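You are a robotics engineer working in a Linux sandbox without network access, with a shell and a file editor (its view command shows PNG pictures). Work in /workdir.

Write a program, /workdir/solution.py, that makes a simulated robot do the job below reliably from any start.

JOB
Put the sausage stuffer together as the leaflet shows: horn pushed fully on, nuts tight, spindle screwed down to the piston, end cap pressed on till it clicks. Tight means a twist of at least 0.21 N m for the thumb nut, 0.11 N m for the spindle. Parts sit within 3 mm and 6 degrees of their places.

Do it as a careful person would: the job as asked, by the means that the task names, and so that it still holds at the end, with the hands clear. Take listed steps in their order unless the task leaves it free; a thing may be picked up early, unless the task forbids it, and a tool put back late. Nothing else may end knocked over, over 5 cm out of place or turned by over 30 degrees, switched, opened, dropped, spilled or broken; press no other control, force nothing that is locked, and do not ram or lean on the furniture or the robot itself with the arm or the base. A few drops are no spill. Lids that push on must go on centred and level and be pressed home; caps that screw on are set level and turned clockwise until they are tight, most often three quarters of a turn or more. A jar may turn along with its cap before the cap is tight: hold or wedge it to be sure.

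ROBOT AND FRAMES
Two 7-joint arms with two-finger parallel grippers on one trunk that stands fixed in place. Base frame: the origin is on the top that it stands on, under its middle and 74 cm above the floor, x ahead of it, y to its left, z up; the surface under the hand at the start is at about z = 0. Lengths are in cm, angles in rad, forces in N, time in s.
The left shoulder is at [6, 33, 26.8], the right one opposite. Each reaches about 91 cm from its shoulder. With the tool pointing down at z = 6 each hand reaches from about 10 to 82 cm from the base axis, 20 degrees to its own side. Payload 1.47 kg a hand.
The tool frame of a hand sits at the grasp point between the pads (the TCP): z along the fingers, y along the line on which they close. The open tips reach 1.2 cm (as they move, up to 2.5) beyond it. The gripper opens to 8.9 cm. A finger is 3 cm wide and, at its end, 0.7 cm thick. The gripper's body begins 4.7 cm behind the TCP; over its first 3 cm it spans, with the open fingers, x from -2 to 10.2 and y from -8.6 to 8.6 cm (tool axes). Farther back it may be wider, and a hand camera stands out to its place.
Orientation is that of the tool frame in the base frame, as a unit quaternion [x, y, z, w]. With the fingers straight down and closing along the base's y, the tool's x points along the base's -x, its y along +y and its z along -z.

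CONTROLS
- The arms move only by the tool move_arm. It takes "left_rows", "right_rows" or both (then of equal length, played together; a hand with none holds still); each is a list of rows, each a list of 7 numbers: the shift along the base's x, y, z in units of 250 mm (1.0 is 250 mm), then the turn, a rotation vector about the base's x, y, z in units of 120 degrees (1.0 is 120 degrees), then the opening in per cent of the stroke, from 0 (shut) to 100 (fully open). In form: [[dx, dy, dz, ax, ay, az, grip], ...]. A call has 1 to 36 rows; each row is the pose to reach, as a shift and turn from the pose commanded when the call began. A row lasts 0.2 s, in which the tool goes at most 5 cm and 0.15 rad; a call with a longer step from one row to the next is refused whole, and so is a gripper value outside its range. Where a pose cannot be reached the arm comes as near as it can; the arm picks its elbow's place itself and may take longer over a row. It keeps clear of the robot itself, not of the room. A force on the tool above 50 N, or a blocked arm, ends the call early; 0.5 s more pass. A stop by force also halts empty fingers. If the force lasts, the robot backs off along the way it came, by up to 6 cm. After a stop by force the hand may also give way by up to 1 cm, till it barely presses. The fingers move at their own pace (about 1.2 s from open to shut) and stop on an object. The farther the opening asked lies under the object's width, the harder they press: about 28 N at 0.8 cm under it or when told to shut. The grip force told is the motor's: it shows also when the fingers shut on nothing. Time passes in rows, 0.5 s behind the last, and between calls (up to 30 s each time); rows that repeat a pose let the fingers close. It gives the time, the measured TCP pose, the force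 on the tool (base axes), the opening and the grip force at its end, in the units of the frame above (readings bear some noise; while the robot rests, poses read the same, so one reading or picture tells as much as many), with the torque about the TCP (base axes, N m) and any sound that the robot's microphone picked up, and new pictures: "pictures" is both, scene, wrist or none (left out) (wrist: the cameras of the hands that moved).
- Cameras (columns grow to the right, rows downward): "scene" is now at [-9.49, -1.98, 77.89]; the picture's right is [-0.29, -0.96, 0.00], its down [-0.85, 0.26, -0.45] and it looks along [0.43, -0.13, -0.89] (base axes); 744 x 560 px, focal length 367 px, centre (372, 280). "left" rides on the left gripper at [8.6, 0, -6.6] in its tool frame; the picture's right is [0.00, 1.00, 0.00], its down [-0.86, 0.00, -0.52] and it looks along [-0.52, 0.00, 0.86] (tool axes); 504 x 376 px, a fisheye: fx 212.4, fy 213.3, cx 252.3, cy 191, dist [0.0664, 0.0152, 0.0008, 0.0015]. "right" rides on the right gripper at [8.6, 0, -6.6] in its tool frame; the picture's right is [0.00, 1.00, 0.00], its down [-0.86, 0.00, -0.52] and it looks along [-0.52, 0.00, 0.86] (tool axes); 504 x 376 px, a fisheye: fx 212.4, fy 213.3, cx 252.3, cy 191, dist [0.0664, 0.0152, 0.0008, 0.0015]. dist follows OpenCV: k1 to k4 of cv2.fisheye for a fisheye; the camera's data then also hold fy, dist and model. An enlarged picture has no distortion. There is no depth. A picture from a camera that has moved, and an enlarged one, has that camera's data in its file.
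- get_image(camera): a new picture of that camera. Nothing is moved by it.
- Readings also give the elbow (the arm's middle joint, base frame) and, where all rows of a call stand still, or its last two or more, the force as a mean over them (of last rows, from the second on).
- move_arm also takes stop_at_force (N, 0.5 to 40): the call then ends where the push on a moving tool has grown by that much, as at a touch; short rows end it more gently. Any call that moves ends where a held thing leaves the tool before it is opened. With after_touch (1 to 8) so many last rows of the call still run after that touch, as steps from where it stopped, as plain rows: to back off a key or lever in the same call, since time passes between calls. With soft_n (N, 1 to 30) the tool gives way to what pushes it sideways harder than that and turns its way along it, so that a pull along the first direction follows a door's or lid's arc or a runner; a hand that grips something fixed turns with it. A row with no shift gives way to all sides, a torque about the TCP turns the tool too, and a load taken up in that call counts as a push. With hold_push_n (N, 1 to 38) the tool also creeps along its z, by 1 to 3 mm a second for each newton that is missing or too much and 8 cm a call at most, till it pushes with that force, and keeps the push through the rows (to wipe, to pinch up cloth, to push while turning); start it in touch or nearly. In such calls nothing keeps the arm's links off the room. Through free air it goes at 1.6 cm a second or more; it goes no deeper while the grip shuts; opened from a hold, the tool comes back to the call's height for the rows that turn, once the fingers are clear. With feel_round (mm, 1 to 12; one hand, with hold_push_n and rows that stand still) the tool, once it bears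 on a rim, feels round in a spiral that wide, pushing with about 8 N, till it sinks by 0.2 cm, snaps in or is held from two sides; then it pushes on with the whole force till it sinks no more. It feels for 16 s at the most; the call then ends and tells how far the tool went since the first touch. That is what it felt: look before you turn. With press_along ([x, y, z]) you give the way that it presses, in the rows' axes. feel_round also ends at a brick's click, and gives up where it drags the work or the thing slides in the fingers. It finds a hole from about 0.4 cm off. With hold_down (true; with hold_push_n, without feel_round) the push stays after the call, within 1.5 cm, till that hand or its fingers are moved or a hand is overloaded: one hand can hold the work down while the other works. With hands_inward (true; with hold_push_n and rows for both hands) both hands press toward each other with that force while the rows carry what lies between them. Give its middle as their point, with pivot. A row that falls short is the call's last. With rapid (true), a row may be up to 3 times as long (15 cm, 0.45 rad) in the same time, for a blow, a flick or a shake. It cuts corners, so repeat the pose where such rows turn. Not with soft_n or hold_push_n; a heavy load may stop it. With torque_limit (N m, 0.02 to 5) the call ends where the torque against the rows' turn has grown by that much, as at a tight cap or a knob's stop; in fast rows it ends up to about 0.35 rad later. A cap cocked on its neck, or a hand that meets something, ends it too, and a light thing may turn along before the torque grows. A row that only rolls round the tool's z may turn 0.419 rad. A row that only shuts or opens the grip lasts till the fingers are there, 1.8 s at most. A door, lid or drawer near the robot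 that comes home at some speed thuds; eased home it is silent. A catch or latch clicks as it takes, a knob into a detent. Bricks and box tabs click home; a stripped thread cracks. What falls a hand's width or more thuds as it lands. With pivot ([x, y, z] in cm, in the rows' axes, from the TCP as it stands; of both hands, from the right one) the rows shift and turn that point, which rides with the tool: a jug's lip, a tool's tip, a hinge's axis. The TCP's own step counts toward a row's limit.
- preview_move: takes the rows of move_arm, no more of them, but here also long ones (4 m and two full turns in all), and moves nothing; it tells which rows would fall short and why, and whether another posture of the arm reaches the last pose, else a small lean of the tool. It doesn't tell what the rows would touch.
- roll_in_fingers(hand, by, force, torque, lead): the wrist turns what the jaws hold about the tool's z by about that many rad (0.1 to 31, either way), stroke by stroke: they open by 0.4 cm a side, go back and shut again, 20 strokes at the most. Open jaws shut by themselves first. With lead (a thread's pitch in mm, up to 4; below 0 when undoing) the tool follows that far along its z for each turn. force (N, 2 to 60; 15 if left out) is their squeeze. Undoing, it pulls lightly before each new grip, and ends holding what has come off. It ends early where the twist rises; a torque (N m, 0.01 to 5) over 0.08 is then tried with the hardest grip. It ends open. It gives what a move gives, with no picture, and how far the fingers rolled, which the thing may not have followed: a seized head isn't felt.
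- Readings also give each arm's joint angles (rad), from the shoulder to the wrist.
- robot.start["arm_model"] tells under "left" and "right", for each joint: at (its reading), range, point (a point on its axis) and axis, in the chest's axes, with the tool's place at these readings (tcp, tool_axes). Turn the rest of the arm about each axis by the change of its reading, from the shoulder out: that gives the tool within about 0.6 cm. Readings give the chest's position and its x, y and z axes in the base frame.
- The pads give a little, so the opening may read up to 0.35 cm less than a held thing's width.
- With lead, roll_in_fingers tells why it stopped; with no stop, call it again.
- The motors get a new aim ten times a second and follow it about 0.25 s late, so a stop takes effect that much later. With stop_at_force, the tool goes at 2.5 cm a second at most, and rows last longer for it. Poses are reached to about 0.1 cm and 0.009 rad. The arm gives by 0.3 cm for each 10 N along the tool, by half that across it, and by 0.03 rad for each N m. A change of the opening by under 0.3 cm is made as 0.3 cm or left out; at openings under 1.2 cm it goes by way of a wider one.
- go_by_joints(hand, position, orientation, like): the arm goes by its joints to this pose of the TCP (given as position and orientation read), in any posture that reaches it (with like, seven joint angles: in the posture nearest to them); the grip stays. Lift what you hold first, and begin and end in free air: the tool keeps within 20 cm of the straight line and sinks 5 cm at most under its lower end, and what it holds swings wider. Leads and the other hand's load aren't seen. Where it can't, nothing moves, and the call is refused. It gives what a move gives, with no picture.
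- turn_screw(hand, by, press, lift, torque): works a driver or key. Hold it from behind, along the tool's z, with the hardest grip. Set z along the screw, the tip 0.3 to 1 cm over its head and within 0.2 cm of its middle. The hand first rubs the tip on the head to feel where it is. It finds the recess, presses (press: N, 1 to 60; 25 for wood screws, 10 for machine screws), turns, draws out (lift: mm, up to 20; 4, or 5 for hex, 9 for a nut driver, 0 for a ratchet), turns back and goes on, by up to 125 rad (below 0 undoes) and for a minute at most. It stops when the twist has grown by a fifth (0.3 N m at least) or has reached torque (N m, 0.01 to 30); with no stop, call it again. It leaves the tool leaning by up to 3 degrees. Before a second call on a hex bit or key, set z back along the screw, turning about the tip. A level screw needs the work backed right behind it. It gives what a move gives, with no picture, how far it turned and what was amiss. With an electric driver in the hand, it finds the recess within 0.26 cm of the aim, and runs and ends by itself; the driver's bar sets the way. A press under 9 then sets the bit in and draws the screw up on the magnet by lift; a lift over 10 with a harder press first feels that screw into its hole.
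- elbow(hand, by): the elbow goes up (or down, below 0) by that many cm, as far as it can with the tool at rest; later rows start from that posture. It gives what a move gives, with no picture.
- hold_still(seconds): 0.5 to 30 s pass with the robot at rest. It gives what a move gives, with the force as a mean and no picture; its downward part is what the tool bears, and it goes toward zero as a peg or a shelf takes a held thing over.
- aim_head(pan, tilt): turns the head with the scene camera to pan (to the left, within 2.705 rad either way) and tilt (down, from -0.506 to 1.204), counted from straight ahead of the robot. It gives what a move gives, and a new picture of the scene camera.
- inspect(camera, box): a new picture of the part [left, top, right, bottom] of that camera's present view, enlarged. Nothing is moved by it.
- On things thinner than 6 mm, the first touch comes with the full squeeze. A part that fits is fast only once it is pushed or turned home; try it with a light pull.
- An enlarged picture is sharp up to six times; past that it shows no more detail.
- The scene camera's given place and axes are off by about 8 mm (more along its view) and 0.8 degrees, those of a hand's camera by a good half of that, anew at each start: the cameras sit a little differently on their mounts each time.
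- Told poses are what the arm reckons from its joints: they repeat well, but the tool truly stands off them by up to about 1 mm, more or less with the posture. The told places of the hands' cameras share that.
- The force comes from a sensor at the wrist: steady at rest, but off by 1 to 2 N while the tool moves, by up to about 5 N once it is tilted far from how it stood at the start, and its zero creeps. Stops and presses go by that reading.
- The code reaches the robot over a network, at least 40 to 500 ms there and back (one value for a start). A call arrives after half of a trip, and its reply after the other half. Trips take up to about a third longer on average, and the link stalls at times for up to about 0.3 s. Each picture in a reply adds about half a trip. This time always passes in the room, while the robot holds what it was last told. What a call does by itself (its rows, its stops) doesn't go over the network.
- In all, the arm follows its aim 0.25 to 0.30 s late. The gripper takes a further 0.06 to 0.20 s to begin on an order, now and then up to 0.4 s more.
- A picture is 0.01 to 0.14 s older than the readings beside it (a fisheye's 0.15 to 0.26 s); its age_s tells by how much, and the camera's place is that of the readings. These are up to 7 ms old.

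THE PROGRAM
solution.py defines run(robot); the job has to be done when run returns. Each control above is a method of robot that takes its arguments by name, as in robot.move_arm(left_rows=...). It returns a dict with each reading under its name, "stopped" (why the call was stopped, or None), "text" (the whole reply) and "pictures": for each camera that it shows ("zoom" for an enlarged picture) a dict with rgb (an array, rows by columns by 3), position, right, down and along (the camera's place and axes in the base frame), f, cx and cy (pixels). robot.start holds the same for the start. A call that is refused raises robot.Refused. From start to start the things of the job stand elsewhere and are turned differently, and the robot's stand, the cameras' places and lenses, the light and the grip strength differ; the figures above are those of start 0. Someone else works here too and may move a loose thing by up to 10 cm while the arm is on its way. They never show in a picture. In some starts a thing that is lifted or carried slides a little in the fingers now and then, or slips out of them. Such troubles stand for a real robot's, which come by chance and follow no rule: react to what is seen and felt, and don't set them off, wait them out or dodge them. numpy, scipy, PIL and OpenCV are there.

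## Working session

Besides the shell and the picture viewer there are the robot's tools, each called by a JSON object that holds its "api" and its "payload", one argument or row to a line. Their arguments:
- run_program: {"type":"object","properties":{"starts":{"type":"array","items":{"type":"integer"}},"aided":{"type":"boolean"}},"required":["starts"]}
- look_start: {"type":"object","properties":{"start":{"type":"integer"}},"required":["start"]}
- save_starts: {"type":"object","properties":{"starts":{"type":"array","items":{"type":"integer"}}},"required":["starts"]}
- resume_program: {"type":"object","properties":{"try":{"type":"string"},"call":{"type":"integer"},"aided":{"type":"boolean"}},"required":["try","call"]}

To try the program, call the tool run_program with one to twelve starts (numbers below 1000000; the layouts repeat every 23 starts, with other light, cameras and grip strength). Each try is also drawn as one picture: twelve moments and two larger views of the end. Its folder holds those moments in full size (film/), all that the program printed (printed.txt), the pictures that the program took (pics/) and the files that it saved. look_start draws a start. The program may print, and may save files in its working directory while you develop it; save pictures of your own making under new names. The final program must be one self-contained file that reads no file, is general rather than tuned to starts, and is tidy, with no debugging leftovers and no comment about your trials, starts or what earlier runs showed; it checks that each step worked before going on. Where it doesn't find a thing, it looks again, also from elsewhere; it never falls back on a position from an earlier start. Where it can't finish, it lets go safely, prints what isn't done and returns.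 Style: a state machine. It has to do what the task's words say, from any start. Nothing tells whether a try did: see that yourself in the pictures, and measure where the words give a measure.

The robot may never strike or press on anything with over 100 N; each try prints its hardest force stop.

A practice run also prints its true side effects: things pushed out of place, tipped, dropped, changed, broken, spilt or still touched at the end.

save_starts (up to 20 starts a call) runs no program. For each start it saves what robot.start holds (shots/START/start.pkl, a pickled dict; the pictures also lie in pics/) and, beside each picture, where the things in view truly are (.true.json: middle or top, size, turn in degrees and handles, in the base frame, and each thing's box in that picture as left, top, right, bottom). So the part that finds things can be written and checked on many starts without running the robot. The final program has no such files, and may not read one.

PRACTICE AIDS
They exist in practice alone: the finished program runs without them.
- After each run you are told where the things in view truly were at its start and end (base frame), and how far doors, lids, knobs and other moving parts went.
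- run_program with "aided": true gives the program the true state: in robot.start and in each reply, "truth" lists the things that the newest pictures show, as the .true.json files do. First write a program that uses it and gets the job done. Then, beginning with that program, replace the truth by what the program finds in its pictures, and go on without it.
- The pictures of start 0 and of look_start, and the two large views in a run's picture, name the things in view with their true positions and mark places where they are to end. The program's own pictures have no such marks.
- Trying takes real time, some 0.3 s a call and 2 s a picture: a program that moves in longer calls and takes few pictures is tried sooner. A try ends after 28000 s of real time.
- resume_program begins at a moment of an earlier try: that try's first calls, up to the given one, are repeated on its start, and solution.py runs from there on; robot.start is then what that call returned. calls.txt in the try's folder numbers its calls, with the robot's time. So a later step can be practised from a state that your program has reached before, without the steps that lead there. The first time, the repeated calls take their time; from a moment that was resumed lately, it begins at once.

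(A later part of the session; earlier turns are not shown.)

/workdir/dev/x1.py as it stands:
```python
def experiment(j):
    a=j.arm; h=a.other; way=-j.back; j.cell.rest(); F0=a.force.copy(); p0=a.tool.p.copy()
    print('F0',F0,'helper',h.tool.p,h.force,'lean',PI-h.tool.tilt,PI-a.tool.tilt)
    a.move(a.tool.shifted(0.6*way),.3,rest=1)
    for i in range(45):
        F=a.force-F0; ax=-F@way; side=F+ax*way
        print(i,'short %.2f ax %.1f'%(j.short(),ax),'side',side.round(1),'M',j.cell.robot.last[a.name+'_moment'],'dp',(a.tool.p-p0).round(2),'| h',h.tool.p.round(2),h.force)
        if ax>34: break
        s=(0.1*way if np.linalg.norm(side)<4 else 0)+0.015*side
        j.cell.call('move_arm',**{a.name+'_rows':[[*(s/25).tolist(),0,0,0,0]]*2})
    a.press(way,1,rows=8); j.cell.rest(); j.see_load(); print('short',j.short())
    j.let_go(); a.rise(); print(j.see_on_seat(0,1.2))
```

```bash
cd /workdir && sed -n 331,650p src/g_job.py
```

```text
            arm.go(postures[0], self.obstacles())
            self.cell.rest()
            scene.examine(arm.look(target + np.r_[dots(15, 0), dots(10, 10)]), arm.screens())
        return self.seek

    def calibrate(self):
        """Finds how a hand's camera sits on its mount, from four views of the base with only the wrist rolled."""
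        arm = self.arm = next(arm for arm in self.cell.arms.values() if arm.name not in self.calibrated)
        base = self.scene.poses["base"]
        spots = [base @ vec(x, y, 22) for x, y in ((0, 4.5), (0, 0), (4, 4.5), (-4, 4.5), (0, 9), (0, -5))]
        tools = [tool_down(spot, yaw) for spot in spots for yaw in (0, PI)]
        cost, postures = arm.rate([[tool] for tool in tools], STROKE, self.obstacles(), spin=True)
        if not np.isfinite(cost.min()):
            raise Trouble(f"the {arm.name} hand can't get over the base")
        postures = np.repeat(postures[np.argmin(cost + 0.3 * np.arange(len(cost)))], 4, 0)
        postures[:, 6] = np.linspace(2.3, -2.3, 4) * (1 if arm.q[6] > 0 else -1)
        self.travel(postures)
        pictures, places, turns = [], [], (0, -0.04, 0.04, -0.08, 0.08)
        for posture in postures:
            arm.go(posture, self.obstacles())
            self.cell.rest()
            found, support = self.see(BASE, [base @ Pose.flat(0, 0, 0, yaw) for yaw in turns], ["base"],
                                      (1, 1, 0.5, 0.01, 0.01, 0.05), 3.5)
            if support < SEEN:
                self.scene.forget("base")
                raise Trouble("the base isn't where it was")
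            base, turns = Pose.flat(*base.p, found.yaw), (0,)
            places.append(found.p)
            pictures.append(arm.look(found @ BASE.outline(50 * UP)[0]))
        shifts = np.concatenate([np.c_[LEVEL.T, -picture.told.R] for picture in pictures])
        rough = np.linalg.lstsq(shifts, np.concatenate(places), rcond=None)[0]
        base, mount = Pose.flat(*rough[:2], 0, base.yaw), np.r_[rough[2:], 0, 0, 0]

        def unpack(x):
            return base.nudged(x[:6]), [picture.told.nudged(mount + x[6:]) for picture in pictures]

        x, support = adjust(BASE, pictures, unpack, (1, 1, 0, 0.003, 0.003, 0.05, 0.7, 0.7, 0.7, 0.007, 0.007, 0.007),
                            (12, 8, 5, 3, 2.5, 2.5), self.scene.solids("base"))
        if support < SEEN + 0.15:
            raise Trouble(f"the {arm.name} camera's views of the base don't agree")
        arm.mount, self.troubles = mount + x[6:], 0
        base = unpack(x)[0]
        self.scene.anchor(Pose.flat(*base.p[:2], 0, base.yaw))
        self.calibrated.append(arm.name)
        return self.calibrate if len(self.calibrated) < 2 else self.survey

    def approach(self):
        """Chooses hand and grasp, goes over the part and measures where it lies."""
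        step = self.step
        choice = direct = self.choose(direct=True)
        relay = step.relay + 100 * self.relays
        if direct[0] > relay + 3:
            other = self.choose(direct=False)
            choice = other if other[0] + relay < direct[0] else direct
        if not np.isfinite(choice[0]):
            raise Trouble("neither hand can take it")
        self.direct = choice is direct
        _, self.arm, self.grip, self.grasp, postures = choice
        self.failed.append((self.arm.name, postures[0]))
        self.arm.set_grip(self.grip.gape)
        self.travel(postures)
        self.cell.rest()
        self.see_lying(2.0)
        if not np.isfinite(self.rate_taking(self.arm, self.grip, [self.scene.poses[step.name] @ self.grasp])[0][0]):
            raise Trouble("it lies too badly for this grasp")
        return self.take

    def take(self):
        arm, step = self.arm, self.step
        arm.move(self.scene.poses[step.name] @ self.grasp @ Pose((0, 0, -3.5)), rest=2, stop_at_force=8)
        self.see_lying(0.5)
        self.source = self.scene.poses[step.name]
        self.grip_at(self.source @ self.grasp)
        self.failed.pop()
        self.scene.lift(step.name)
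        arm.move(arm.tool.shifted(CRUISE * UP), 2.0)
        self.check_grip()
        return self.carry

    def grip_at(self, tool):
        arm, step = self.arm, self.step
        reply = arm.move(tool, 1.0, rest=1, stop_at_force=8)
        if np.linalg.norm(arm.tool.p - tool.p) > 0.3:
            raise Trouble(f"the hand doesn't get down to it: {reply['stopped']}")
        arm.set_grip(self.grip.shut)
        self.check_grip()
        held = arm.tool.inverse() @ self.scene.poses[step.name]
        self.hold(held.shifted(-(held @ self.grasp.p) * vec(0, 1, 0)))

    def set_down(self):
        """Lays the part on a free spot, from where it can be taken in a better way."""
        self.relays += 1
        if self.relays > 5:
            raise Trouble("no grasp brings it to its seat")
        self.lay_down()
        return self.approach

    def lay_down(self):
        arm, step = self.arm, self.step
        lies = step.shape.resting(turn(step.lies))
        places = [Pose(spot) @ spin for spot in self.scene.free_spots(step.name) for spin in spins(8)]
        tool = self.laying(self.grip, self.held.inverse())[0] @ self.held.inverse()
        cost, postures = arm.rate([[(place @ tool).shifted(up * UP) for up in (CRUISE, 1.2)] for place in places],
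                                  self.grip.loose, self.obstacles(step.name))
        if not np.isfinite(cost.min()):
            raise Trouble("there is no free spot for it")
        cost += self.rate_lying([place @ lies for place in places]) + 0.02 * np.arange(len(places))
        place = places[cost.argmin()]
        self.travel(postures[cost.argmin()], step.name)
        self.cell.rest()
        self.see_load()
        tool = place @ self.laying(self.grip, self.held.inverse())[0] @ self.held.inverse()
        arm.move(tool.shifted(2 * UP), stop_at_force=8)
        arm.move(tool.shifted(-0.5 * UP), 0.2, stop_at_force=3)
        self.let_go()
        self.scene.poses[step.name] = place @ lies
        arm.rise()

    def carry(self):
        arm, step = self.arm, self.step
        if not self.direct:
            return self.set_down
        cost, postures, seats = self.rate_putting(arm, [self.held.inverse()])
        if not np.isfinite(cost[0] + (self.rate_bracing(arm, postures[0])[0] if step.braced else 0)):
            return self.set_down
        self.seat = seats[0]
        self.travel(postures[0], step.name)
        return self.brace if step.braced else self.align

    def brace(self):
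        """The other hand holds the barrel down: its closed fingers push from the rim toward the middle of the foot."""
        helper = self.arm.other
        _, postures, tool = self.rate_bracing(self.arm, self.rate_putting(self.arm, [self.held.inverse()])[1][0])
        helper.set_grip(0)
        helper.go(postures[0], self.obstacles(self.step.name))
        self.bracing = True
        helper.move(tool.shifted(0.6 * UP), 1.0, rest=1, stop_at_force=8)
        to_foot = unit(self.scene.poses["barrel"].p - tool @ vec(0, 0, finger_reach(0)))
        if helper.drive(to_foot, 22, 1.6, stay=True) < 22:
            raise Trouble("the other hand doesn't bear on the barrel's rim")
        return self.align

    def align(self):
        """Looks at the part and at its seat from close by, and brings the part just short of its partner."""
        arm, step = self.arm, self.step
        arm.move(self.aim(step.standoff, step.aside), 2.0)
        arm.move(self.viewpoint(), 2.0, rest=2)
        self.see_load()
        if not self.see_seat():
            self.scene.forget("base")
            raise Trouble(f"the {step.partners[0]} isn't where it was")
        arm.move(self.aim(step.entry + 1.0), 2.0, stop_at_force=8)
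        self.engaged, self.cell.heard = True, ""
        arm.settle_at(self.aim(step.entry + 0.4))
        self.check_grip()
        return self.insert

    def insert(self):
        """Slides or pushes the part on, to its seat or to the start of its thread."""
        arm, step = self.arm, self.step
        if not step.braced:
            depth = self.short() - step.travel + 0.3 + 0.03 * step.push
            arm.move(arm.tool.shifted(-depth * self.back), 0.25, rest=1, stop_at_force=step.push, soft_n=1.5)
            self.check_grip()
        if self.short() > step.travel + SEATED / 2:
            arm.drive(-self.back, step.push, self.short() - step.travel + 0.8)
        if self.short() > step.entry - 0.3 and not step.braced:
            arm.move(arm.tool, rest=5, hold_push_n=8, press_along=(-self.back).tolist(), feel_round=3)
        self.cell.rest()
        self.see_load()
        if self.short() > step.travel + SEATED + (0 if step.braced else SEATED + step.play):
            raise Trouble(f"it sticks {self.short() - step.travel:.1f} cm short")
        return self.screw if step.pitch else self.click if step.click else self.release

    def screw(self):
        arm, step = self.arm, self.step
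        aside = arm.tool @ (self.held @ step.grip.tips * vec(1, 0, 1)) - self.seat.p if self.held else np.zeros(3)
        short = (self.scene.poses[step.name].p - self.seat.p) @ self.back
        self.let_go()
        for _ in range(9):
            height = short + step.grip.tips[2] + finger_reach(step.grip.width)
            arm.settle_at(tool_down(self.seat.p + (*aside[:2], height), tool_yaw(arm.tool)))
            before = arm.tool.p[2]
            reply = self.cell.call("roll_in_fingers", hand=arm.name, lead=10 * step.pitch, torque=step.torque,
                                   by=min(31.0, 2 * PI * (max(short, 0) + 0.15) / step.pitch))
            arm.grip = arm.opening
            self.cell.rest()
            short = self.see_on_seat(short + arm.tool.p[2] - before, 1.0)
            if short is None:
                raise Trouble("it doesn't show on its thread")
            if "torque" in (reply["stopped"] or ""):
                if short < SEATED:
                    return self.release
                self.cell.call("roll_in_fingers", hand=arm.name, lead=-10 * step.pitch, by=-PI)
                arm.grip = arm.opening
                raise Trouble(f"it binds on its thread, {short:.1f} cm short")
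        raise Trouble(f"it doesn't come tight, {short:.1f} cm short")

    def click(self):
        """Presses the cap home with the closed fingers; it would slide between them."""
        arm, step = self.arm, self.step
        over = tool_down(self.seat @ ((step.entry + CAP_TOP + finger_reach(0)) * UP), tool_yaw(arm.tool))
        self.let_go()
        arm.move(over.shifted(UP))
        arm.set_grip(0)
        arm.settle_at(over.shifted(0.3 * UP))
        arm.move(over.shifted(-step.entry * UP), 0.2, stop_at_force=3)
        arm.drive(-UP, step.click, step.entry)
        arm.move(over.shifted(UP))
        if "snap" not in self.cell.heard and "click" not in self.cell.heard:
            raise Trouble("it doesn't click")
        return self.release

    def release(self):
        """Lets go, draws back and checks that the part sits where it should."""
        step = self.step
        self.let_go()
        self.arm.rise()
        short = self.see_on_seat(0.0, 1.2)
        if short is None or short > SEATED + step.play:
            raise Trouble("it doesn't sit on its seat")
        self.unbrace()
        self.scene.mount(step.name, self.seat @ step.hangs)
        if step.name == "spindle":
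            self.turn_spindle_frame()
        self.todo.pop(0)
        self.troubles, self.relays, self.engaged, self.failed, self.seat = 0, 0, False, [], None
        return self.seek if self.todo else self.finish

    def turn_spindle_frame(self):
        """Lays the spindle's x through the corner of its hexagon that points most nearly along the base's x."""
        place, yaw = self.scene.poses["spindle"].p, self.scene.poses["base"].yaw
        poses = [Pose.flat(*place, yaw + k * PI / 30) for k in (0, -1, 1, -2, 2, -3, 3, -4, 4, 5)]
        found, support = self.see(HEX, poses, ["spindle"], (0.05, 0.05, 0, 0, 0, 0.1), 0.12)
        self.scene.poses["spindle"] = Pose.flat(*place, found.yaw if support > SEEN else yaw)

    def recover(self):
        """Draws back from whatever went wrong, and goes on from where the part now is."""
        if self.arm is None:
            return self.survey
        if self.held and self.holds():
            self.withdraw()
            return self.seek
        if self.held and not self.engaged:
            if np.linalg.norm((self.arm.tool @ self.held).p[:2] - self.source.p[:2]) < 2:
                self.scene.poses[self.step.name] = self.source
            else:
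                self.hold(self.held)
                self.scene.forget(self.step.name)
        self.let_go()
        self.arm.rise()
        if self.engaged:
            return self.regrip
        self.unbrace()
        return self.survey if len(self.calibrated) < 2 else self.seek

    def withdraw(self):
        """Takes the held part off its partner, the way it went on, and up."""
        arm, step = self.arm, self.step
        if self.engaged and step.braced:
            arm.drive(self.back, step.push, step.entry + 0.5 - self.short())
            self.cell.rest()
            self.see_load()
            if self.short() < step.entry:
                self.let_go()
                raise Trouble("it doesn't come off again")
        if self.engaged:
            arm.move(arm.tool.shifted((step.entry + 3 - self.short()) * self.back), 0.3, soft_n=1.5)
        self.engaged = False
        self.unbrace()
        arm.rise()

    def regrip(self):
        """Takes hold again of a part that was let go on its partner but isn't home."""
        arm, step = self.arm, self.step
        short = self.see_on_seat(step.entry / 2, step.entry / 2 + 0.5)
        if short is None:
            self.engaged = False
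            self.scene.forget(step.name)
            raise Trouble(f"it isn't on the {step.partners[0]}")
        if step.pitch and short < step.travel + SEATED:
            return self.screw
        tool = min((self.seat.shifted(short * self.back) @ alike @ self.grasp for alike in step.alike),
                   key=lambda tool: np.linalg.norm(turn_of(tool.R @ arm.tool.R.T)))
        self.seat = (tool @ self.grasp.inverse()).shifted(-short * self.back)
        self.scene.poses[step.name] = tool @ self.grasp.inverse()
        arm.move(tool.shifted(3 * UP))
        self.grip_at(tool)
        return self.insert

    def give_up(self):
        """Lays down what the hand holds, or leaves it on its partner, and draws the hands back."""
        for action in (self.unload, self.let_go, self.arm.rise, self.unbrace) if self.arm else ():
            try:
                action()
            except Trouble as trouble:
                print(trouble)
        return self.finish

    def unload(self):
        if self.held and self.holds() and not self.engaged:
            try:
                self.withdraw()
                self.lay_down()
            except Trouble:
                self.arm.move(self.arm.tool.shifted(-lowest(self.arm.tool, self.arm.in_tool()) * UP), 1.0, stop_at_force=3)

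    def finish(self):
        try:
            if self.arm:
                self.arm.park(self.obstacles())
        except Trouble as trouble:
            print(trouble)
        print("Not done: " + ", ".join(step.name for step in self.todo) if self.todo else "The stuffer is put together.")
        return None


def run(robot):
    Job(robot).run()
```

```bash
cd /workdir && cat dev/x4.py dev/wrap.py dev/build.py dev/mockall.sh dev/ed.py
```

```text
# drop practice: every part is dropped once, on the lift or on the way to the base, and has to be recovered
INJ={}
_play=Arm.play
def play(s,shifts,turns,**o):
    who=sys._getframe(1).f_code.co_name
    lift=who=='move' and sys._getframe(2).f_code.co_name=='take'
    if INJ and len(s.load) and (lift if INJ['mode']=='lift' else who=='glide'):
        k=INJ['row']
        if k>=len(shifts) and not lift: INJ['row']-=len(shifts)
        else:
            k=min(k,len(shifts)-1); n=min(k+4,len(shifts)); g=np.full(n,100*s.grip/STROKE); g[k:]=min(100*(s.opening+1.5)/STROKE,100)
            s.cell.call('move_arm',**{f'{s.name}_rows':np.c_[shifts[:n]/25,turns[:n]/(2*PI/3),g].tolist()}); s.grip=s.opening
            s.cell.call('hold_still',seconds=1.5); log('   DROPPED',INJ['mode'],'at',s.tool.p.round(1),'lean',round(tool_lean(s.tool),2)); INJ.clear(); raise Trouble('dropped')
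    return _play(s,shifts,turns,**o)
Arm.play=play
def tell(j,name):
    t=j.cell.robot.get_image(camera='scene').get('truth',[])
    return [(np.round(x['centre'],1).tolist(),np.round(x['foot_top_z'],1).tolist(),x['yaw']) for x in t if NM.get(x['name'],x['name'])==name.replace('second','first')]
def experiment(j):
    rng=np.random.default_rng(int(1000*abs(j.cell.arms['left'].tool.p.sum())+100*j.cell.robot.start['pictures']['scene']['position'][2]))
    def go(state,until):
        while state and not until(state):
            try: state=state()
            except Trouble as e:
                j.troubles+=1; state=j.recover if j.troubles<TRIES else j.give_up
        return state
    go(j.survey,lambda s:s.__name__=='approach'); out=[]
    def mounting(arm,grasps): return np.zeros(len(grasps)),np.zeros((len(grasps),0,7))
    j.rate_mounting=mounting
    def carry():
        if INJ:
            tools=[Pose.flat(*(j.scene.poses['base']@vec(0,4.5,21)),y)@Pose(R=j.held.inverse().R) for y in ALL_ROUND[::3]]
            c,q=j.arm.rate([[t] for t in tools],j.grip.loose,j.obstacles())
            if np.isfinite(c.min()): j.travel(q[c.argmin()],j.step.name)
            INJ.update(mode='lift'); 
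        if j.direct: j.lay_down(); return j.approach if INJ else None
        return j.set_down
    j.carry=carry; carry.__name__='carry'
    for step in [STEPS[i] for i in rng.permutation(len(STEPS)) if STEPS[i].name in PARTS]:
        j.todo=[step]; j.troubles=j.relays=0; j.failed=[]; t0=j.cell.robot.t
        INJ.update(mode='lift',row=int(rng.integers(2,6))) if rng.random()<LIFT else INJ.update(mode='transit',row=int(rng.integers(2,22)))
        mode=INJ['mode']; log('=====',step.name,INJ)
        s=go(j.seek,lambda s:not INJ); truth=tell(j,step.name); log('   TRUTH',truth); j.relays=0
        s=go(s,lambda s:s.__name__=='take' and j.direct or s.__name__=='give_up' or step.name=='horn' and s.__name__=='carry' and j.direct)
        ok=s is not None and s.__name__!='give_up'
        if j.held:
            try: j.lay_down()
            except Trouble: j.give_up()
        log('===== RESULT',step.name,mode,'ok' if ok else 'FAILED','troubles',j.troubles,'relays',j.relays,'t',round(j.cell.robot.t-t0),truth)
        out.append(step.name[:6]+('' if ok else '!!')); INJ.clear()
        for k in list(j.scene.lost):
            del j.scene.lost[k]
            if k in j.scene.poses: j.scene.poses[k]=j.scene.poses[k].shifted(vec(0,0,-50))
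    print(*out)
PARTS=[s.name for s in STEPS]; LIFT=.3


# ---- dev wrapper: logging, checkpoints, aided search
class Counted:
    def __init__(s,robot,start,n): s.r=robot; s.start=start; s.n=n; s.Refused=robot.Refused; s.t=0; s.truth={}; s.last=None
    def __getattr__(s,name):
        def f(**k):
            s.n+=1; r=getattr(s.r,name)(**k); s.t=r.get('time',s.t); s.last=r
            if 'truth' in r: s.seen=r['truth']
            if name in('move_arm','roll_in_fingers','go_by_joints'):
                h=k.get('hand') or ('left' if 'left_rows' in k else 'right')
                snd=[l for l in r['text'].split('\n') if l.startswith('heard')]
                if r['stopped'] or snd or len(k)>1 and name!='go_by_joints' or sys._getframe(3).f_code.co_name=='drive':
                    log(f"   #{s.n} {name} {h}",' '.join(f'{a}={np.round(np.array(b,float),2)}' for a,b in k.items() if 'rows' not in a and a!='hand'),'->',(r['stopped'] or '').split(';')[0].replace('stopped in','').replace('the force on the tool changed by as much as was asked','force'),np.round(r[h+'_position'],2),'F',r[h+'_ft_force'],'M',r[h+'_moment'],'open',r[h+'_opening'],r[h+'_grip_force'],*snd)
            return r
        return f
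GRIPS=[g for s in STEPS for g in (s.grip,*s.spare,*RESCUES.get(s.name,()))]
LOG=open('log.txt','w')
def log(*a): print(*a,file=LOG,flush=True)
def enc(v):
    if isinstance(v,Pose): return ('@Pose',v.p,v.R)
    if isinstance(v,Arm): return ('@Arm',v.name)
    if isinstance(v,Step): return ('@Step',v.name)
    if isinstance(v,Grip): return ('@Grip',GRIPS.index(v))
    if isinstance(v,dict): return {k:enc(x) for k,x in v.items()}
    if isinstance(v,list): return [enc(x) for x in v]
    return v
def dec(v,cell):
    if isinstance(v,tuple) and v and isinstance(v[0],str):
        if v[0]=='@Pose': return Pose(v[1],v[2])
        if v[0]=='@Arm': return cell.arms[v[1]]
        if v[0]=='@Grip': return GRIPS[v[1]%len(GRIPS)]
        if v[0]=='@Step': return next(s for s in STEPS if s.name==v[1])
    if isinstance(v,dict): return {k:dec(x,cell) for k,x in v.items()}
    if isinstance(v,list): return [dec(x,cell) for x in v]
    return v
def fields(o,*skip): return enc({k:v for k,v in o.__dict__.items() if k not in skip and not callable(v)})
def picdata(p): return dict(rgb=p.rgb.astype(np.uint8),told=(p.told.p,p.told.R),camera=(p.camera.p,p.camera.R),f=p.f,centre=p.centre)
_look=Arm.look
def look(s,p): LAST['pic']=_look(s,p); return LAST['pic']
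Arm.look=look; LAST={}
def keep(j,shape,Q,skip,who):
    p=LAST.pop('pic',None); n=j.cell.robot.n; name=j.step.name if j.todo else 'end'
    if p is None: return
    im=p.rgb[:,:,::-1].astype(np.uint8).copy()
    for u in p.project(Q@visible_outline(p,shape,Q,j.screens(*skip))[0]): cv2.circle(im,tuple(int(v) for v in np.round(u*16)),16,(0,255,0),-1,cv2.LINE_AA,4)
    cv2.imwrite(f"v{n:04d}_{name.replace(' ','')}_{who}.jpg",im,[1,92])
    pickle.dump(dict(picdata(p),step=name,who=who,pose=(Q.p,Q.R),tool=(j.arm.tool.p,j.arm.tool.R),opening=j.arm.opening,poses=enc(j.scene.poses)),open(f'p{n:04d}.pkl','wb'))
class DevScene(Scene):
    def note(s,pic,kind,before):
        r=s.cell.robot; new=[k for k in before if k not in s.lost]
        log(f"   #{r.n} {kind} found",{k:(*s.poses[k].p.round(1).tolist(),int(np.degrees(s.poses[k].yaw)),int(np.degrees(s.poses[k].tilt))) for k in new},'lost',list(s.lost))
        im=pic.rgb[:,:,::-1].astype(np.uint8).copy()
        for k in new:
            for u in pic.project(s.poses[k]@visible_outline(pic,s.figure(k),s.poses[k])[0]): cv2.circle(im,tuple(int(v) for v in np.round(u*16)),16,(0,255,0),-1,cv2.LINE_AA,4)
        cv2.imwrite(f"v{r.n:04d}_{kind}.jpg",im,[1,90])
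        pickle.dump(dict(picdata(pic),q={h:a.q for h,a in s.cell.arms.items()},table=enc(s.cell.table),scene=fields(s,'cell'),before=before,tools={h:enc(a.tool) for h,a in s.cell.arms.items()}),open(f'{kind[0] if kind=="hunt" else "m"}{r.n:04d}.pkl','wb'))
    def survey(s,pic): b=dict(s.lost); super().survey(pic); s.note(pic,'survey',b)
    def examine(s,pic,scr): b=dict(s.lost); super().examine(pic,scr); s.note(pic,'hunt',b)
class DevJob(Job):
    def see(s,shape,poses,*a,**k):
        Q,sup=super().see(shape,poses,*a,**k); d=poses[0].inverse()@Q; keep(s,shape,Q,a[0],sys._getframe(1).f_code.co_name)
        log(f"   #{s.cell.robot.n} {sys._getframe(1).f_code.co_name} sup {sup:.2f} d",d.p.round(2),np.degrees(turn_of(d.R)).round(1),'at',Q.p.round(2),round(np.degrees(Q.yaw),1)); return Q,sup
    def checkpoint(s,name):
        r=s.cell.robot; log(f"#{r.n} t={r.t:.0f} real={time.time()-T0:.0f} {s.step.name if s.todo else ''} {name} {s.arm.name if s.arm else ''}")
        pickle.dump(dict(state=name,job=fields(s,'cell','scene'),scene=fields(s.scene,'cell'),table=enc(s.cell.table),head=s.cell.head,calls=s.cell.calls,
            arms={h:fields(a,'cell','chain','lens') for h,a in s.cell.arms.items()}),open(f'ck{r.n:04d}.pkl','wb'))
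def traced(name):
    def f(s):
        s.checkpoint(name)
        if STOP and (s.step.name if s.todo else '',name)==STOP: return None
        try: return getattr(Job,name)(s)
        except Trouble as e: log('   TROUBLE',e); raise
    f.__name__=name; setattr(DevJob,name,f)
for _n in STATES: traced(_n)
def run(robot):
    global JOB,T0
    T0=time.time(); state=None
    if RESUME:
        d,n=RESUME; d=glob.glob(f'/workdir/runs/{d}*')[0]; start=pickle.load(open(d+'/start.pkl','rb')); ck=pickle.load(open(f'{d}/ck{n:04d}.pkl','rb'))
    else: start,n=dict(robot.start),0
    pickle.dump(start,open('start.pkl','wb'))
    j=JOB=DevJob(Counted(robot,start,n))
    j.scene=DevScene(j.cell)
    if RESUME:
        c=j.cell; j.__dict__.update(dec(ck['job'],c)); j.scene.__dict__.update(dec(ck['scene'],c)); c.head,c.calls=ck['head'],ck['calls']
        if ck['table']: c.set_table(dec(ck['table'],c))
        for h,a in c.arms.items(): a.__dict__.update(dec(ck['arms'][h],c))
        state=getattr(j,ck['state'])
    if 'experiment' in globals(): return experiment(j)
    try: j.run(state)
    except Exception as e:
        import traceback; log(traceback.format_exc()); print('CRASH',repr(e)[:100])
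    print('calls',j.cell.robot.n,'t',j.cell.robot.t,'real',round(time.time()-T0))
"""python dev/build.py final | dev [aid] [resume=022_start4:123] [stop=cap:align] [x=dev/x1.py]"""
import sys,glob,ast,re
src=''.join(open(f).read() for f in sorted(glob.glob('/workdir/src/*.py')))
a=sys.argv[1:]; o=dict(x.split('=') for x in a if '=' in x)
if a[0]!='final':
    states=re.findall(r'    def (\w+)\(self\)',src.split('# ---- states')[1]); states=[s for s in states if re.search(rf'self\.{s}\b(?!\()',src)]
    r=o.get('resume','').split(':')
    src+=open('/workdir/dev/devlib.py').read()+f"\nAIDED={'aid' in a}; RESUME={(r[0],int(r[1])) if r[0] else None}; STOP={tuple(o['stop'].split(':')) if 'stop' in o else None}; STATES={states}\n"+open('/workdir/dev/wrap.py').read()
    if 'x' in o: src+=open('/workdir/'+o['x']).read()
ast.parse(src); open('/workdir/solution.py','w').write(src); print(len(src.split('\n')),'lines')
#!/bin/bash
# usage: mockall.sh from to
export OMP_NUM_THREADS=1; cd /workdir
timeout 3000 python dev/mock.py $(seq $1 2 $2) > /tmp/m1.txt 2>&1 &
timeout 3000 python dev/mock.py $(seq $(($1+1)) 2 $2) > /tmp/m2.txt 2>&1; wait
cat /tmp/m1.txt /tmp/m2.txt | grep -v "is put together" | sed 's/first :/n1:/; s/second:/n2:/' | cut -c1-200
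def sub(f,a,b):
    f='/workdir/'+f; s=open(f).read(); assert s.count(a)==1,(f,a,s.count(a)); open(f,'w').write(s.replace(a,b,1))
def between(f,a,b,new):
    f='/workdir/'+f; s=open(f).read(); i=s.index(a); j=s.index(b,i) if b else len(s); open(f,'w').write(s[:i]+new+s[j:])
A,B,C,D,E,F,G=['src/'+x for x in 'a_geometry.py b_pictures.py c_parts.py d_kinematics.py e_arm.py f_scene.py g_job.py'.split()]
```

```bash
cd /workdir && time dev/mockall.sh 0 22
```

```text
== 0
   hunt piston right px [252. 104.] dist 33.0 hidden [False]
   hunt crank left px [253. 103.] dist 33.0 hidden [False]
   0 dish:l barrel:l horn:l [put cinf] horn:l/0.29 piston:r/0.35 piston:r crossb:r n1:l n2:l spindl:l ring:l crank:r cap:r legs 71 cpu 26
== 2
   hunt piston left px [206. 105.] dist 34.0 hidden [False]
   hunt cap right px [264. 149.] dist 35.0 hidden [False]
   2 dish:r barrel:r horn:r [put cinf] horn:r/0.29 piston:l/0.50 piston:l crossb:l n1:l n2:r spindl:r ring:l crank:l/0.35 crank:l cap:l/0.65(c9) [put c5] cap:r legs 96 cpu 28
== 4
   hunt first nut left px [251. 104.] dist 33.0 hidden [False]
   hunt cap right px [263. 146.] dist 35.0 hidden [False]
   4 dish:l barrel:l horn:l [put cinf] horn:l/0.29 piston:l crossb:r n1:l n2:l spindl:l ring:l crank:l cap:l/0.65 [put c5] cap:r legs 88 cpu 26
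== 6
   hunt crossbar right px [253. 103.] dist 33.0 hidden [False]
   hunt crank left px [253. 105.] dist 33.0 hidden [False]
   6 dish:l barrel:l horn:l [put cinf] horn:l/0.29 piston:r crossb:l n1:r n2:r spindl:r ring:l(c3) crank:r cap:l legs 88 cpu 26
== 8
   hunt rest left px [252. 104.] dist 33.0 hidden [False]
   8 dish:l [put c5] barrel:l horn:r/0.30(c6) [put cinf] horn:l/0.09 [put c4] piston:l crossb:l n1:l n2:l spindl:r ring:l crank:l cap:l legs 81 cpu 21
== 10
   10 dish:l barrel:l horn:r [put cinf] horn:r/0.09 piston:r crossb:r n1:l n2:r spindl:r ring:l crank:l cap:l legs 87 cpu 23
== 12
   hunt piston right px [251. 106.] dist 33.0 hidden [False]
   12 dish:l/0.35 dish:l barrel:l horn:l [put cinf] horn:l/0.29 piston:l/0.20 piston:l crossb:r n1:r n2:r spindl:r ring:r crank:r cap:r legs 73 cpu 28
== 14
   hunt barrel right px [253.  97.] dist 41.0 hidden [False]
   14 dish:r barrel:r/0.35 barrel:r horn:r [put cinf] horn:r/0.29 piston:r crossb:l n1:r n2:r spindl:r ring:r crank:l cap:l legs 81 cpu 25
== 16
   hunt dish left px [252. 103.] dist 33.0 hidden [False]
   hunt cap left px [253. 104.] dist 33.0 hidden [False]
   16 dish:l barrel:l horn:r [put cinf] horn:l/0.09 [put c10] piston:r(c9) crossb:r n1:r n2:l spindl:l ring:l crank:l cap:r legs 81 cpu 24
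== 18
   hunt cap left px [211.  77.] dist 33.0 hidden [False]
   18 dish:r barrel:r horn:r/0.50(c13) [put cinf] horn:l/0.29 piston:l crossb:r n1:r n2:r spindl:r ring:r crank:r cap:l/0.65(c7) [put c5] cap:l legs 85 cpu 21
== 20
   hunt rest left px [252. 104.] dist 33.0 hidden [False]
   hunt dish right px [252. 104.] dist 33.0 hidden [False]
   hunt second nut right px [251.  98.] dist 41.0 hidden [False]
   20 dish:r/0.50 dish:r barrel:r horn:r [put cinf] horn:r/0.29 piston:l crossb:l n1:l n2:r/0.50 [put c6] second:r spindl:r ring:r crank:r/0.35 crank:r cap:l legs 95 cpu 33
== 22
   hunt dish left px [322.  67.] dist 34.0 hidden [False]
   hunt first nut left px [233.  86.] dist 33.0 hidden [False]
   hunt second nut left px [252. 139.] dist 34.0 hidden [False]
   hunt cap left px [247. 103.] dist 33.0 hidden [False]
   hunt ring left px [252. 104.] dist 33.0 hidden [False]
   22 dish:l barrel:l horn:l [put cinf] horn:r/0.29 piston:l crossb:l n1:l/0.65(c5) [put c9] first :l n2:l spindl:l ring:l/0.50 ring:l crank:l/0.65 [put c5] crank:l cap:r legs 92 cpu 29
== 1
   hunt piston right px [246. 132.] dist 42.0 hidden [False]
   hunt first nut right px [262.  48.] dist 41.0 hidden [False]
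   1 dish:r barrel:r horn:r [put cinf] horn:l/0.29 piston:l/0.35 piston:l crossb:r n1:l/0.35 first :l n2:r spindl:r ring:r/0.80 [put c5] ring:r crank:r cap:r legs 84 cpu 30
== 3
   hunt piston right px [253. 105.] dist 33.0 hidden [False]
   3 dish:r [put cinf] dish:l barrel:r horn:r [put cinf] horn:r/0.29 [put c11] piston:r/0.35 piston:r crossb:r(c4) crossb:r n1:r n2:r spindl:r ring:r crank:r cap:r legs 89 cpu 26
== 5
   hunt piston left px [281.  69.] dist 41.0 hidden [False]
   hunt first nut left px [231. 123.] dist 42.0 hidden [False]
   hunt cap left px [252. 109.] dist 33.0 hidden [False]
   hunt rest left px [252. 105.] dist 33.0 hidden [False]
   5 dish:r barrel:l horn:l/0.65 [put cinf] horn:r/0.09 piston:l/0.20 piston:l crossb:l n1:l/0.50 [put c5] first :l n2:l/0.65 [put c8] second:l spindl:r ring:l crank:l cap:l/0.35 cap:l legs 113 cpu 37
== 7
   7 dish:l/0.20 dish:l barrel:l horn:r [put cinf] horn:r/0.29 piston:l crossb:l n1:l n2:l spindl:r ring:r crank:l cap:r legs 88 cpu 27
== 9
   hunt crossbar left px [253. 105.] dist 33.0 hidden [False]
   9 dish:r barrel:r horn:r [put cinf] horn:r/0.29 piston:r crossb:l n1:r n2:r spindl:r ring:r crank:r cap:r legs 77 cpu 24
== 11
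   hunt barrel right px [252. 105.] dist 33.0 hidden [False]
   11 dish:r barrel:l(c6) horn:r [put cinf] horn:r/0.29 piston:r crossb:r n1:r(c8) n2:r spindl:r ring:r crank:r cap:r legs 78 cpu 24
== 13
   hunt barrel right px [252.  98.] dist 41.0 hidden [False]
   hunt dish right px [252. 105.] dist 33.0 hidden [False]
   13 dish:r/0.20 dish:r barrel:r/0.50 [put cinf] barrel:r horn:r [put cinf] horn:r/0.29 piston:r crossb:l n1:r(c5) n2:r spindl:r ring:r crank:r cap:r legs 83 cpu 27
== 15
   hunt dish right px [279. 114.] dist 33.0 hidden [False]
   hunt first nut right px [229.  95.] dist 33.0 hidden [False]
   15 dish:r/0.50(c4) dish:r barrel:r horn:r [put cinf] horn:r/0.09 [put c4] piston:l crossb:r n1:l n2:r spindl:r ring:r crank:r cap:r legs 81 cpu 22
== 17
   hunt piston right px [253.  97.] dist 41.0 hidden [False]
   hunt barrel right px [252. 103.] dist 33.0 hidden [False]
   hunt cap left px [253. 104.] dist 33.0 hidden [False]
   17 dish:r barrel:l(c6) horn:l [put cinf] horn:r/0.29 piston:r/0.50 piston:r crossb:r n1:r n2:r spindl:r ring:r crank:l(c5) crank:l cap:r legs 103 cpu 27
== 19
   hunt crank left px [253.  98.] dist 41.0 hidden [False]
   hunt piston left px [252. 105.] dist 33.0 hidden [False]
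   19 dish:l barrel:l horn:l [put cinf] horn:r/0.29 piston:l crossb:l n1:l n2:l spindl:l ring:l crank:r/0.35(c4) crank:l cap:l legs 82 cpu 27
== 21
   hunt second nut right px [252. 105.] dist 33.0 hidden [False]
   21 dish:r barrel:l horn:l [put cinf] horn:l/0.29 piston:r crossb:r(c7) n1:r n2:l spindl:l ring:l crank:l cap:l legs 77 cpu 23
real	5m11.034s
user	9m27.963s
sys	0m24.698s
```

```bash
cd /workdir && cat dev/devlib.py && python dev/build.py dev x=dev/x4.py
```

```text
# ---- development only
import pickle,time,sys,glob,os
np.set_printoptions(suppress=True,linewidth=170,precision=3)
NM={'stuffer base':'base','stuffer barrel':'barrel','parts rest':'rest','drip dish':'dish','end cap':'cap','spacer ring':'ring','stuffing horn':'horn','thumb nut':'first nut'}
def truth_pose(t):
    P=Pose.flat(*t['centre'][:2],t['foot_top_z'][0],np.radians(t['yaw']))
    return P@Pose({'stuffer barrel':(0,1.7,0),'crank':(-3.1,0,0),'stuffing horn':(0,0,1.27)}.get(t['name'],(0,0,0)))
def truth_poses(truth):
    P={}
    for t in truth:
        k=NM.get(t['name'],t['name'])
        if k=='first nut' and k in P: k='second nut'
        if k in SHAPES and k not in P: P[k]=truth_pose(t)
    return P
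2288 lines
```

{"api": "run_program", "payload": {
  "starts": [100,101,102],
  "aided": true
}}

```text
start 100: the program crashed; ended at 163 s after 90 calls; force stops 0; side effects: none; picture: runs/036_start100/film.png
truly, at the start (base frame, cm): stuffer base middle [16.1, 10.3, 7.9], turned -92.0 degrees; drip dish middle [17.6, -14.4, 1.1], turned 107.0 degrees; stuffer barrel middle [31.6, -1.1, 5.0], turned 175.0 degrees; stuffing horn middle [22.2, 31.1, 2.7], turned -86.0 degrees; piston middle [29.7, -13.5, 2.1], turned 76.0 degrees; crossbar middle [44.5, -4.7, 0.6], turned -70.0 degrees; spacer ring middle [31.5, 51.6, 0.4], turned -51.0 degrees; crank middle [27.6, 39.1, 2.2], turned -160.0 degrees; thumb nut middle [38.7, -24.8, 0.7], turned 106.0 degrees; thumb nut middle [44.9, -18.1, 0.7], turned -18.0 degrees; spindle middle [22.6, 24.6, 6.6], turned -86.0 degrees; end cap middle [42.3, 22.0, 0.9], turned 25.0 degrees; leaflet middle [61.2, 5.9, 13.3], turned -88.0 degrees; parts rest middle [22.3, 28.1, 1.6], turned -86.0 degrees
truly, at the end (base frame, cm): stuffer base middle [16.1, 10.3, 7.9], turned -92.0 degrees; drip dish middle [17.6, -14.4, 1.1], turned 107.0 degrees; stuffer barrel middle [31.6, -1.1, 5.0], turned 175.0 degrees; stuffing horn middle [22.2, 31.1, 2.7], turned -86.0 degrees; piston middle [29.7, -13.5, 2.1], turned 76.0 degrees; crossbar middle [44.6, -4.6, 0.6], turned -68.0 degrees; spacer ring middle [31.5, 51.6, 0.4], turned -51.0 degrees; crank middle [27.6, 39.1, 2.2], turned -160.0 degrees; thumb nut middle [46.9, -12.7, 1.3], turned 167.0 degrees; thumb nut middle [44.9, -18.1, 0.7], turned -18.0 degrees; spindle middle [22.6, 24.6, 6.6], turned -86.0 degrees; end cap middle [42.3, 22.0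, 0.9], turned 25.0 degrees; leaflet middle [61.2, 5.9, 13.3], turned -88.0 degrees
Traceback (most recent call last):
  File "solution.py", line 2227, in run
    if 'experiment' in globals(): return experiment(j)
                                         ~~~~~~~~~~^^^
  File "solution.py", line 2276, in experiment
    s=go(s,lambda s:s.__name__=='take' and j.direct or s.__name__=='give_up' or step.name=='horn' and s.__name__=='carry' and j.direct)
  File "solution.py", line 2255, in go
    try: state=state()
               ~~~~~^^
  File "solution.py", line 2209, in f
    try: return getattr(Job,name)(s)
                ~~~~~~~~~~~~~~~~~^^^
  File "solution.py", line 1803, in hunt
    scene.examine(arm.look(target + np.r_[dots(15, 0), dots(10, 10)]), arm.screens())
    ~~~~~~~~~~~~~^^^^^^^^^^^^^^^^^^^^^^^^^^^^^^^^^^^^^^^^^^^^^^^^^^^^^^^^^^^^^^^^^^^^
  File "solution.py", line 2196, in examine
    def examine(s,pic,scr): b=dict(s.lost); super().examine(pic,scr); s.note(pic,'hunt',b)
                                                                      ~~~~~~^^^^^^^^^^^^^^
  File "solution.py", line 2194, in note
    pickle.dump(dict(picdata(pic),q={h:a.q for h,a in s.cell.arms.items()},table=enc(s.cell.table),scene=fields(s,'cell'),before=before,tools={h:enc(a.tool) for h,a in s.cell.arms.items()}),open(f'{kind[0] if kind=="hunt" else "m"}{r.n:04d}.pkl','wb'))
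    ~~~~~~~~~~~^^^^^^^^^^^^^^^^^^^^^^^^^^^^^^^^^^^^^^^^^^^^^^^^^^^^^^^^^^^^^^^^^^^^^^^^^^^^^^^^^^^^^^^^^^^^^^^^^^^^^^^^^^^^^^^^^^^^^^^^^^^^^^^^^^^^^^^^^^^^^^^^^^^^^^^^^^^^^^^^^^^^^^^^^^^^^^^^^^^^^^^^^^^^^^^^^^^^^^^^^^^^^^^^^^^^^^^^^^^^^^^^^^^^^^^^^^^^^
_pickle.PicklingError: Can't pickle <class '<run_path>.Pose'>: import of module '<run_path>' failed

start 101: the program crashed; ended at 181 s after 111 calls; force stops 0; side effects: none; picture: runs/036_start101/film.png
truly, at the start (base frame, cm): stuffer base middle [34.7, -10.6, 7.9], turned -90.0 degrees; drip dish middle [46.1, -41.7, 1.1], turned 60.0 degrees; stuffer barrel middle [11.3, -8.5, 5.0], turned -115.0 degrees; stuffing horn middle [30.3, 8.6, 2.7], turned -90.0 degrees; piston middle [39.3, -31.2, 2.1], turned 62.0 degrees; crossbar middle [23.1, -27.4, 0.6], turned -5.0 degrees; spacer ring middle [20.3, 4.1, 0.4], turned -109.0 degrees; crank middle [30.4, 21.0, 2.2], turned -65.0 degrees; thumb nut middle [38.1, -23.8, 0.7], turned -43.0 degrees; thumb nut middle [39.2, -49.2, 0.7], turned 67.0 degrees; spindle middle [30.2, 2.1, 6.6], turned -90.0 degrees; end cap middle [38.0, 20.9, 0.9], turned 49.0 degrees; parts rest middle [30.2, 5.6, 1.6], turned -90.0 degrees; leaflet middle [60.4, -12.5, 13.3], turned -90.0 degrees
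truly, at the end (base frame, cm): stuffer base middle [34.7, -10.6, 7.9], turned -90.0 degrees; drip dish middle [46.1, -41.7, 1.1], turned 60.0 degrees; stuffer barrel middle [11.3, -8.5, 5.0], turned -115.0 degrees; stuffing horn middle [30.3, 8.6, 2.7], turned -90.0 degrees; piston middle [39.3, -31.2, 2.1], turned 62.0 degrees; crossbar middle [47.5, 20.1, 0.6], turned 94.0 degrees; spacer ring middle [20.3, 4.1, 0.4], turned -109.0 degrees; crank middle [30.4, 21.0, 2.2], turned -65.0 degrees; thumb nut middle [38.1, -23.8, 0.7], turned -43.0 degrees; thumb nut middle [39.2, -49.2, 0.7], turned 67.0 degrees; spindle middle [30.2, 2.1, 6.6], turned -90.0 degrees; end cap middle [38.0, 20.9, 0.9], turned 49.0 degrees; parts rest middle [30.2, 5.6, 1.6], turned -90.0 degrees; leaflet middle [60.4, -12.5, 13.3], turned -90.0 degrees
Traceback (most recent call last):
  File "solution.py", line 2227, in run
    if 'experiment' in globals(): return experiment(j)
                                         ~~~~~~~~~~^^^
  File "solution.py", line 2276, in experiment
    s=go(s,lambda s:s.__name__=='take' and j.direct or s.__name__=='give_up' or step.name=='horn' and s.__name__=='carry' and j.direct)
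  File "solution.py", line 2255, in go
    try: state=state()
               ~~~~~^^
  File "solution.py", line 2209, in f
    try: return getattr(Job,name)(s)
                ~~~~~~~~~~~~~~~~~^^^
  File "solution.py", line 1803, in hunt
    scene.examine(arm.look(target + np.r_[dots(15, 0), dots(10, 10)]), arm.screens())
    ~~~~~~~~~~~~~^^^^^^^^^^^^^^^^^^^^^^^^^^^^^^^^^^^^^^^^^^^^^^^^^^^^^^^^^^^^^^^^^^^^
  File "solution.py", line 2196, in examine
    def examine(s,pic,scr): b=dict(s.lost); super().examine(pic,scr); s.note(pic,'hunt',b)
                                                                      ~~~~~~^^^^^^^^^^^^^^
  File "solution.py", line 2194, in note
    pickle.dump(dict(picdata(pic),q={h:a.q for h,a in s.cell.arms.items()},table=enc(s.cell.table),scene=fields(s,'cell'),before=before,tools={h:enc(a.tool) for h,a in s.cell.arms.items()}),open(f'{kind[0] if kind=="hunt" else "m"}{r.n:04d}.pkl','wb'))
    ~~~~~~~~~~~^^^^^^^^^^^^^^^^^^^^^^^^^^^^^^^^^^^^^^^^^^^^^^^^^^^^^^^^^^^^^^^^^^^^^^^^^^^^^^^^^^^^^^^^^^^^^^^^^^^^^^^^^^^^^^^^^^^^^^^^^^^^^^^^^^^^^^^^^^^^^^^^^^^^^^^^^^^^^^^^^^^^^^^^^^^^^^^^^^^^^^^^^^^^^^^^^^^^^^^^^^^^^^^^^^^^^^^^^^^^^^^^^^^^^^^^^^^^^
_pickle.PicklingError: Can't pickle <class '<run_path>.Pose'>: import of module '<run_path>' failed

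start 102: the program crashed; ended at 107 s after 80 calls; force stops 0; side effects: none; picture: runs/036_start102/film.png
truly, at the start (base frame, cm): stuffer base middle [20.5, 9.4, 7.9], turned -86.0 degrees; drip dish middle [14.4, -8.9, 1.1], turned 2.0 degrees; stuffer barrel middle [28.6, -14.9, 5.0], turned 151.0 degrees; stuffing horn middle [26.3, 32.8, 2.7], turned -61.0 degrees; piston middle [43.7, -25.7, 2.1], turned -120.0 degrees; crossbar middle [41.8, 3.6, 0.6], turned -61.0 degrees; spacer ring middle [41.8, 49.1, 0.4], turned 23.0 degrees; crank middle [27.1, 50.8, 2.2], turned 2.0 degrees; thumb nut middle [28.3, -27.1, 0.7], turned -17.0 degrees; thumb nut middle [33.8, -34.9, 0.7], turned 93.0 degrees; spindle middle [29.4, 27.1, 6.6], turned -61.0 degrees; end cap middle [42.5, 20.4, 0.9], turned -121.0 degrees; leaflet middle [60.2, 16.7, 13.3], turned -89.0 degrees; parts rest middle [27.7, 30.1, 1.6], turned -61.0 degrees
truly, at the end (base frame, cm): stuffer base middle [20.5, 9.4, 7.9], turned -86.0 degrees; drip dish middle [12.3, -4.3, 1.1], turned 2.0 degrees; stuffer barrel middle [28.6, -14.9, 5.0], turned 151.0 degrees; stuffing horn middle [26.3, 32.8, 2.7], turned -61.0 degrees; piston middle [43.7, -25.7, 2.1], turned -120.0 degrees; crossbar middle [41.8, 3.6, 0.6], turned -61.0 degrees; spacer ring middle [41.8, 49.1, 0.4], turned 23.0 degrees; crank middle [27.1, 50.8, 2.2], turned 2.0 degrees; thumb nut middle [28.3, -27.1, 0.7], turned -17.0 degrees; thumb nut middle [33.8, -34.9, 0.7], turned 93.0 degrees; spindle middle [29.4, 27.1, 6.6], turned -61.0 degrees; end cap middle [42.5, 20.4, 0.9], turned -121.0 degrees
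Traceback (most recent call last):
  File "solution.py", line 2227, in run
    if 'experiment' in globals(): return experiment(j)
                                         ~~~~~~~~~~^^^
  File "solution.py", line 2275, in experiment
    s=go(j.seek,lambda s:not INJ); truth=tell(j,step.name); log('   TRUTH',truth); j.relays=0
  File "solution.py", line 2255, in go
    try: state=state()
               ~~~~~^^
  File "solution.py", line 2209, in f
    try: return getattr(Job,name)(s)
                ~~~~~~~~~~~~~~~~~^^^
  File "solution.py", line 1803, in hunt
    scene.examine(arm.look(target + np.r_[dots(15, 0), dots(10, 10)]), arm.screens())
    ~~~~~~~~~~~~~^^^^^^^^^^^^^^^^^^^^^^^^^^^^^^^^^^^^^^^^^^^^^^^^^^^^^^^^^^^^^^^^^^^^
  File "solution.py", line 2196, in examine
    def examine(s,pic,scr): b=dict(s.lost); super().examine(pic,scr); s.note(pic,'hunt',b)
                                                                      ~~~~~~^^^^^^^^^^^^^^
  File "solution.py", line 2194, in note
    pickle.dump(dict(picdata(pic),q={h:a.q for h,a in s.cell.arms.items()},table=enc(s.cell.table),scene=fields(s,'cell'),before=before,tools={h:enc(a.tool) for h,a in s.cell.arms.items()}),open(f'{kind[0] if kind=="hunt" else "m"}{r.n:04d}.pkl','wb'))
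    ~~~~~~~~~~~^^^^^^^^^^^^^^^^^^^^^^^^^^^^^^^^^^^^^^^^^^^^^^^^^^^^^^^^^^^^^^^^^^^^^^^^^^^^^^^^^^^^^^^^^^^^^^^^^^^^^^^^^^^^^^^^^^^^^^^^^^^^^^^^^^^^^^^^^^^^^^^^^^^^^^^^^^^^^^^^^^^^^^^^^^^^^^^^^^^^^^^^^^^^^^^^^^^^^^^^^^^^^^^^^^^^^^^^^^^^^^^^^^^^^^^^^^^^^
_pickle.PicklingError: Can't pickle <class '<run_path>.Pose'>: import of module '<run_path>' failed
```

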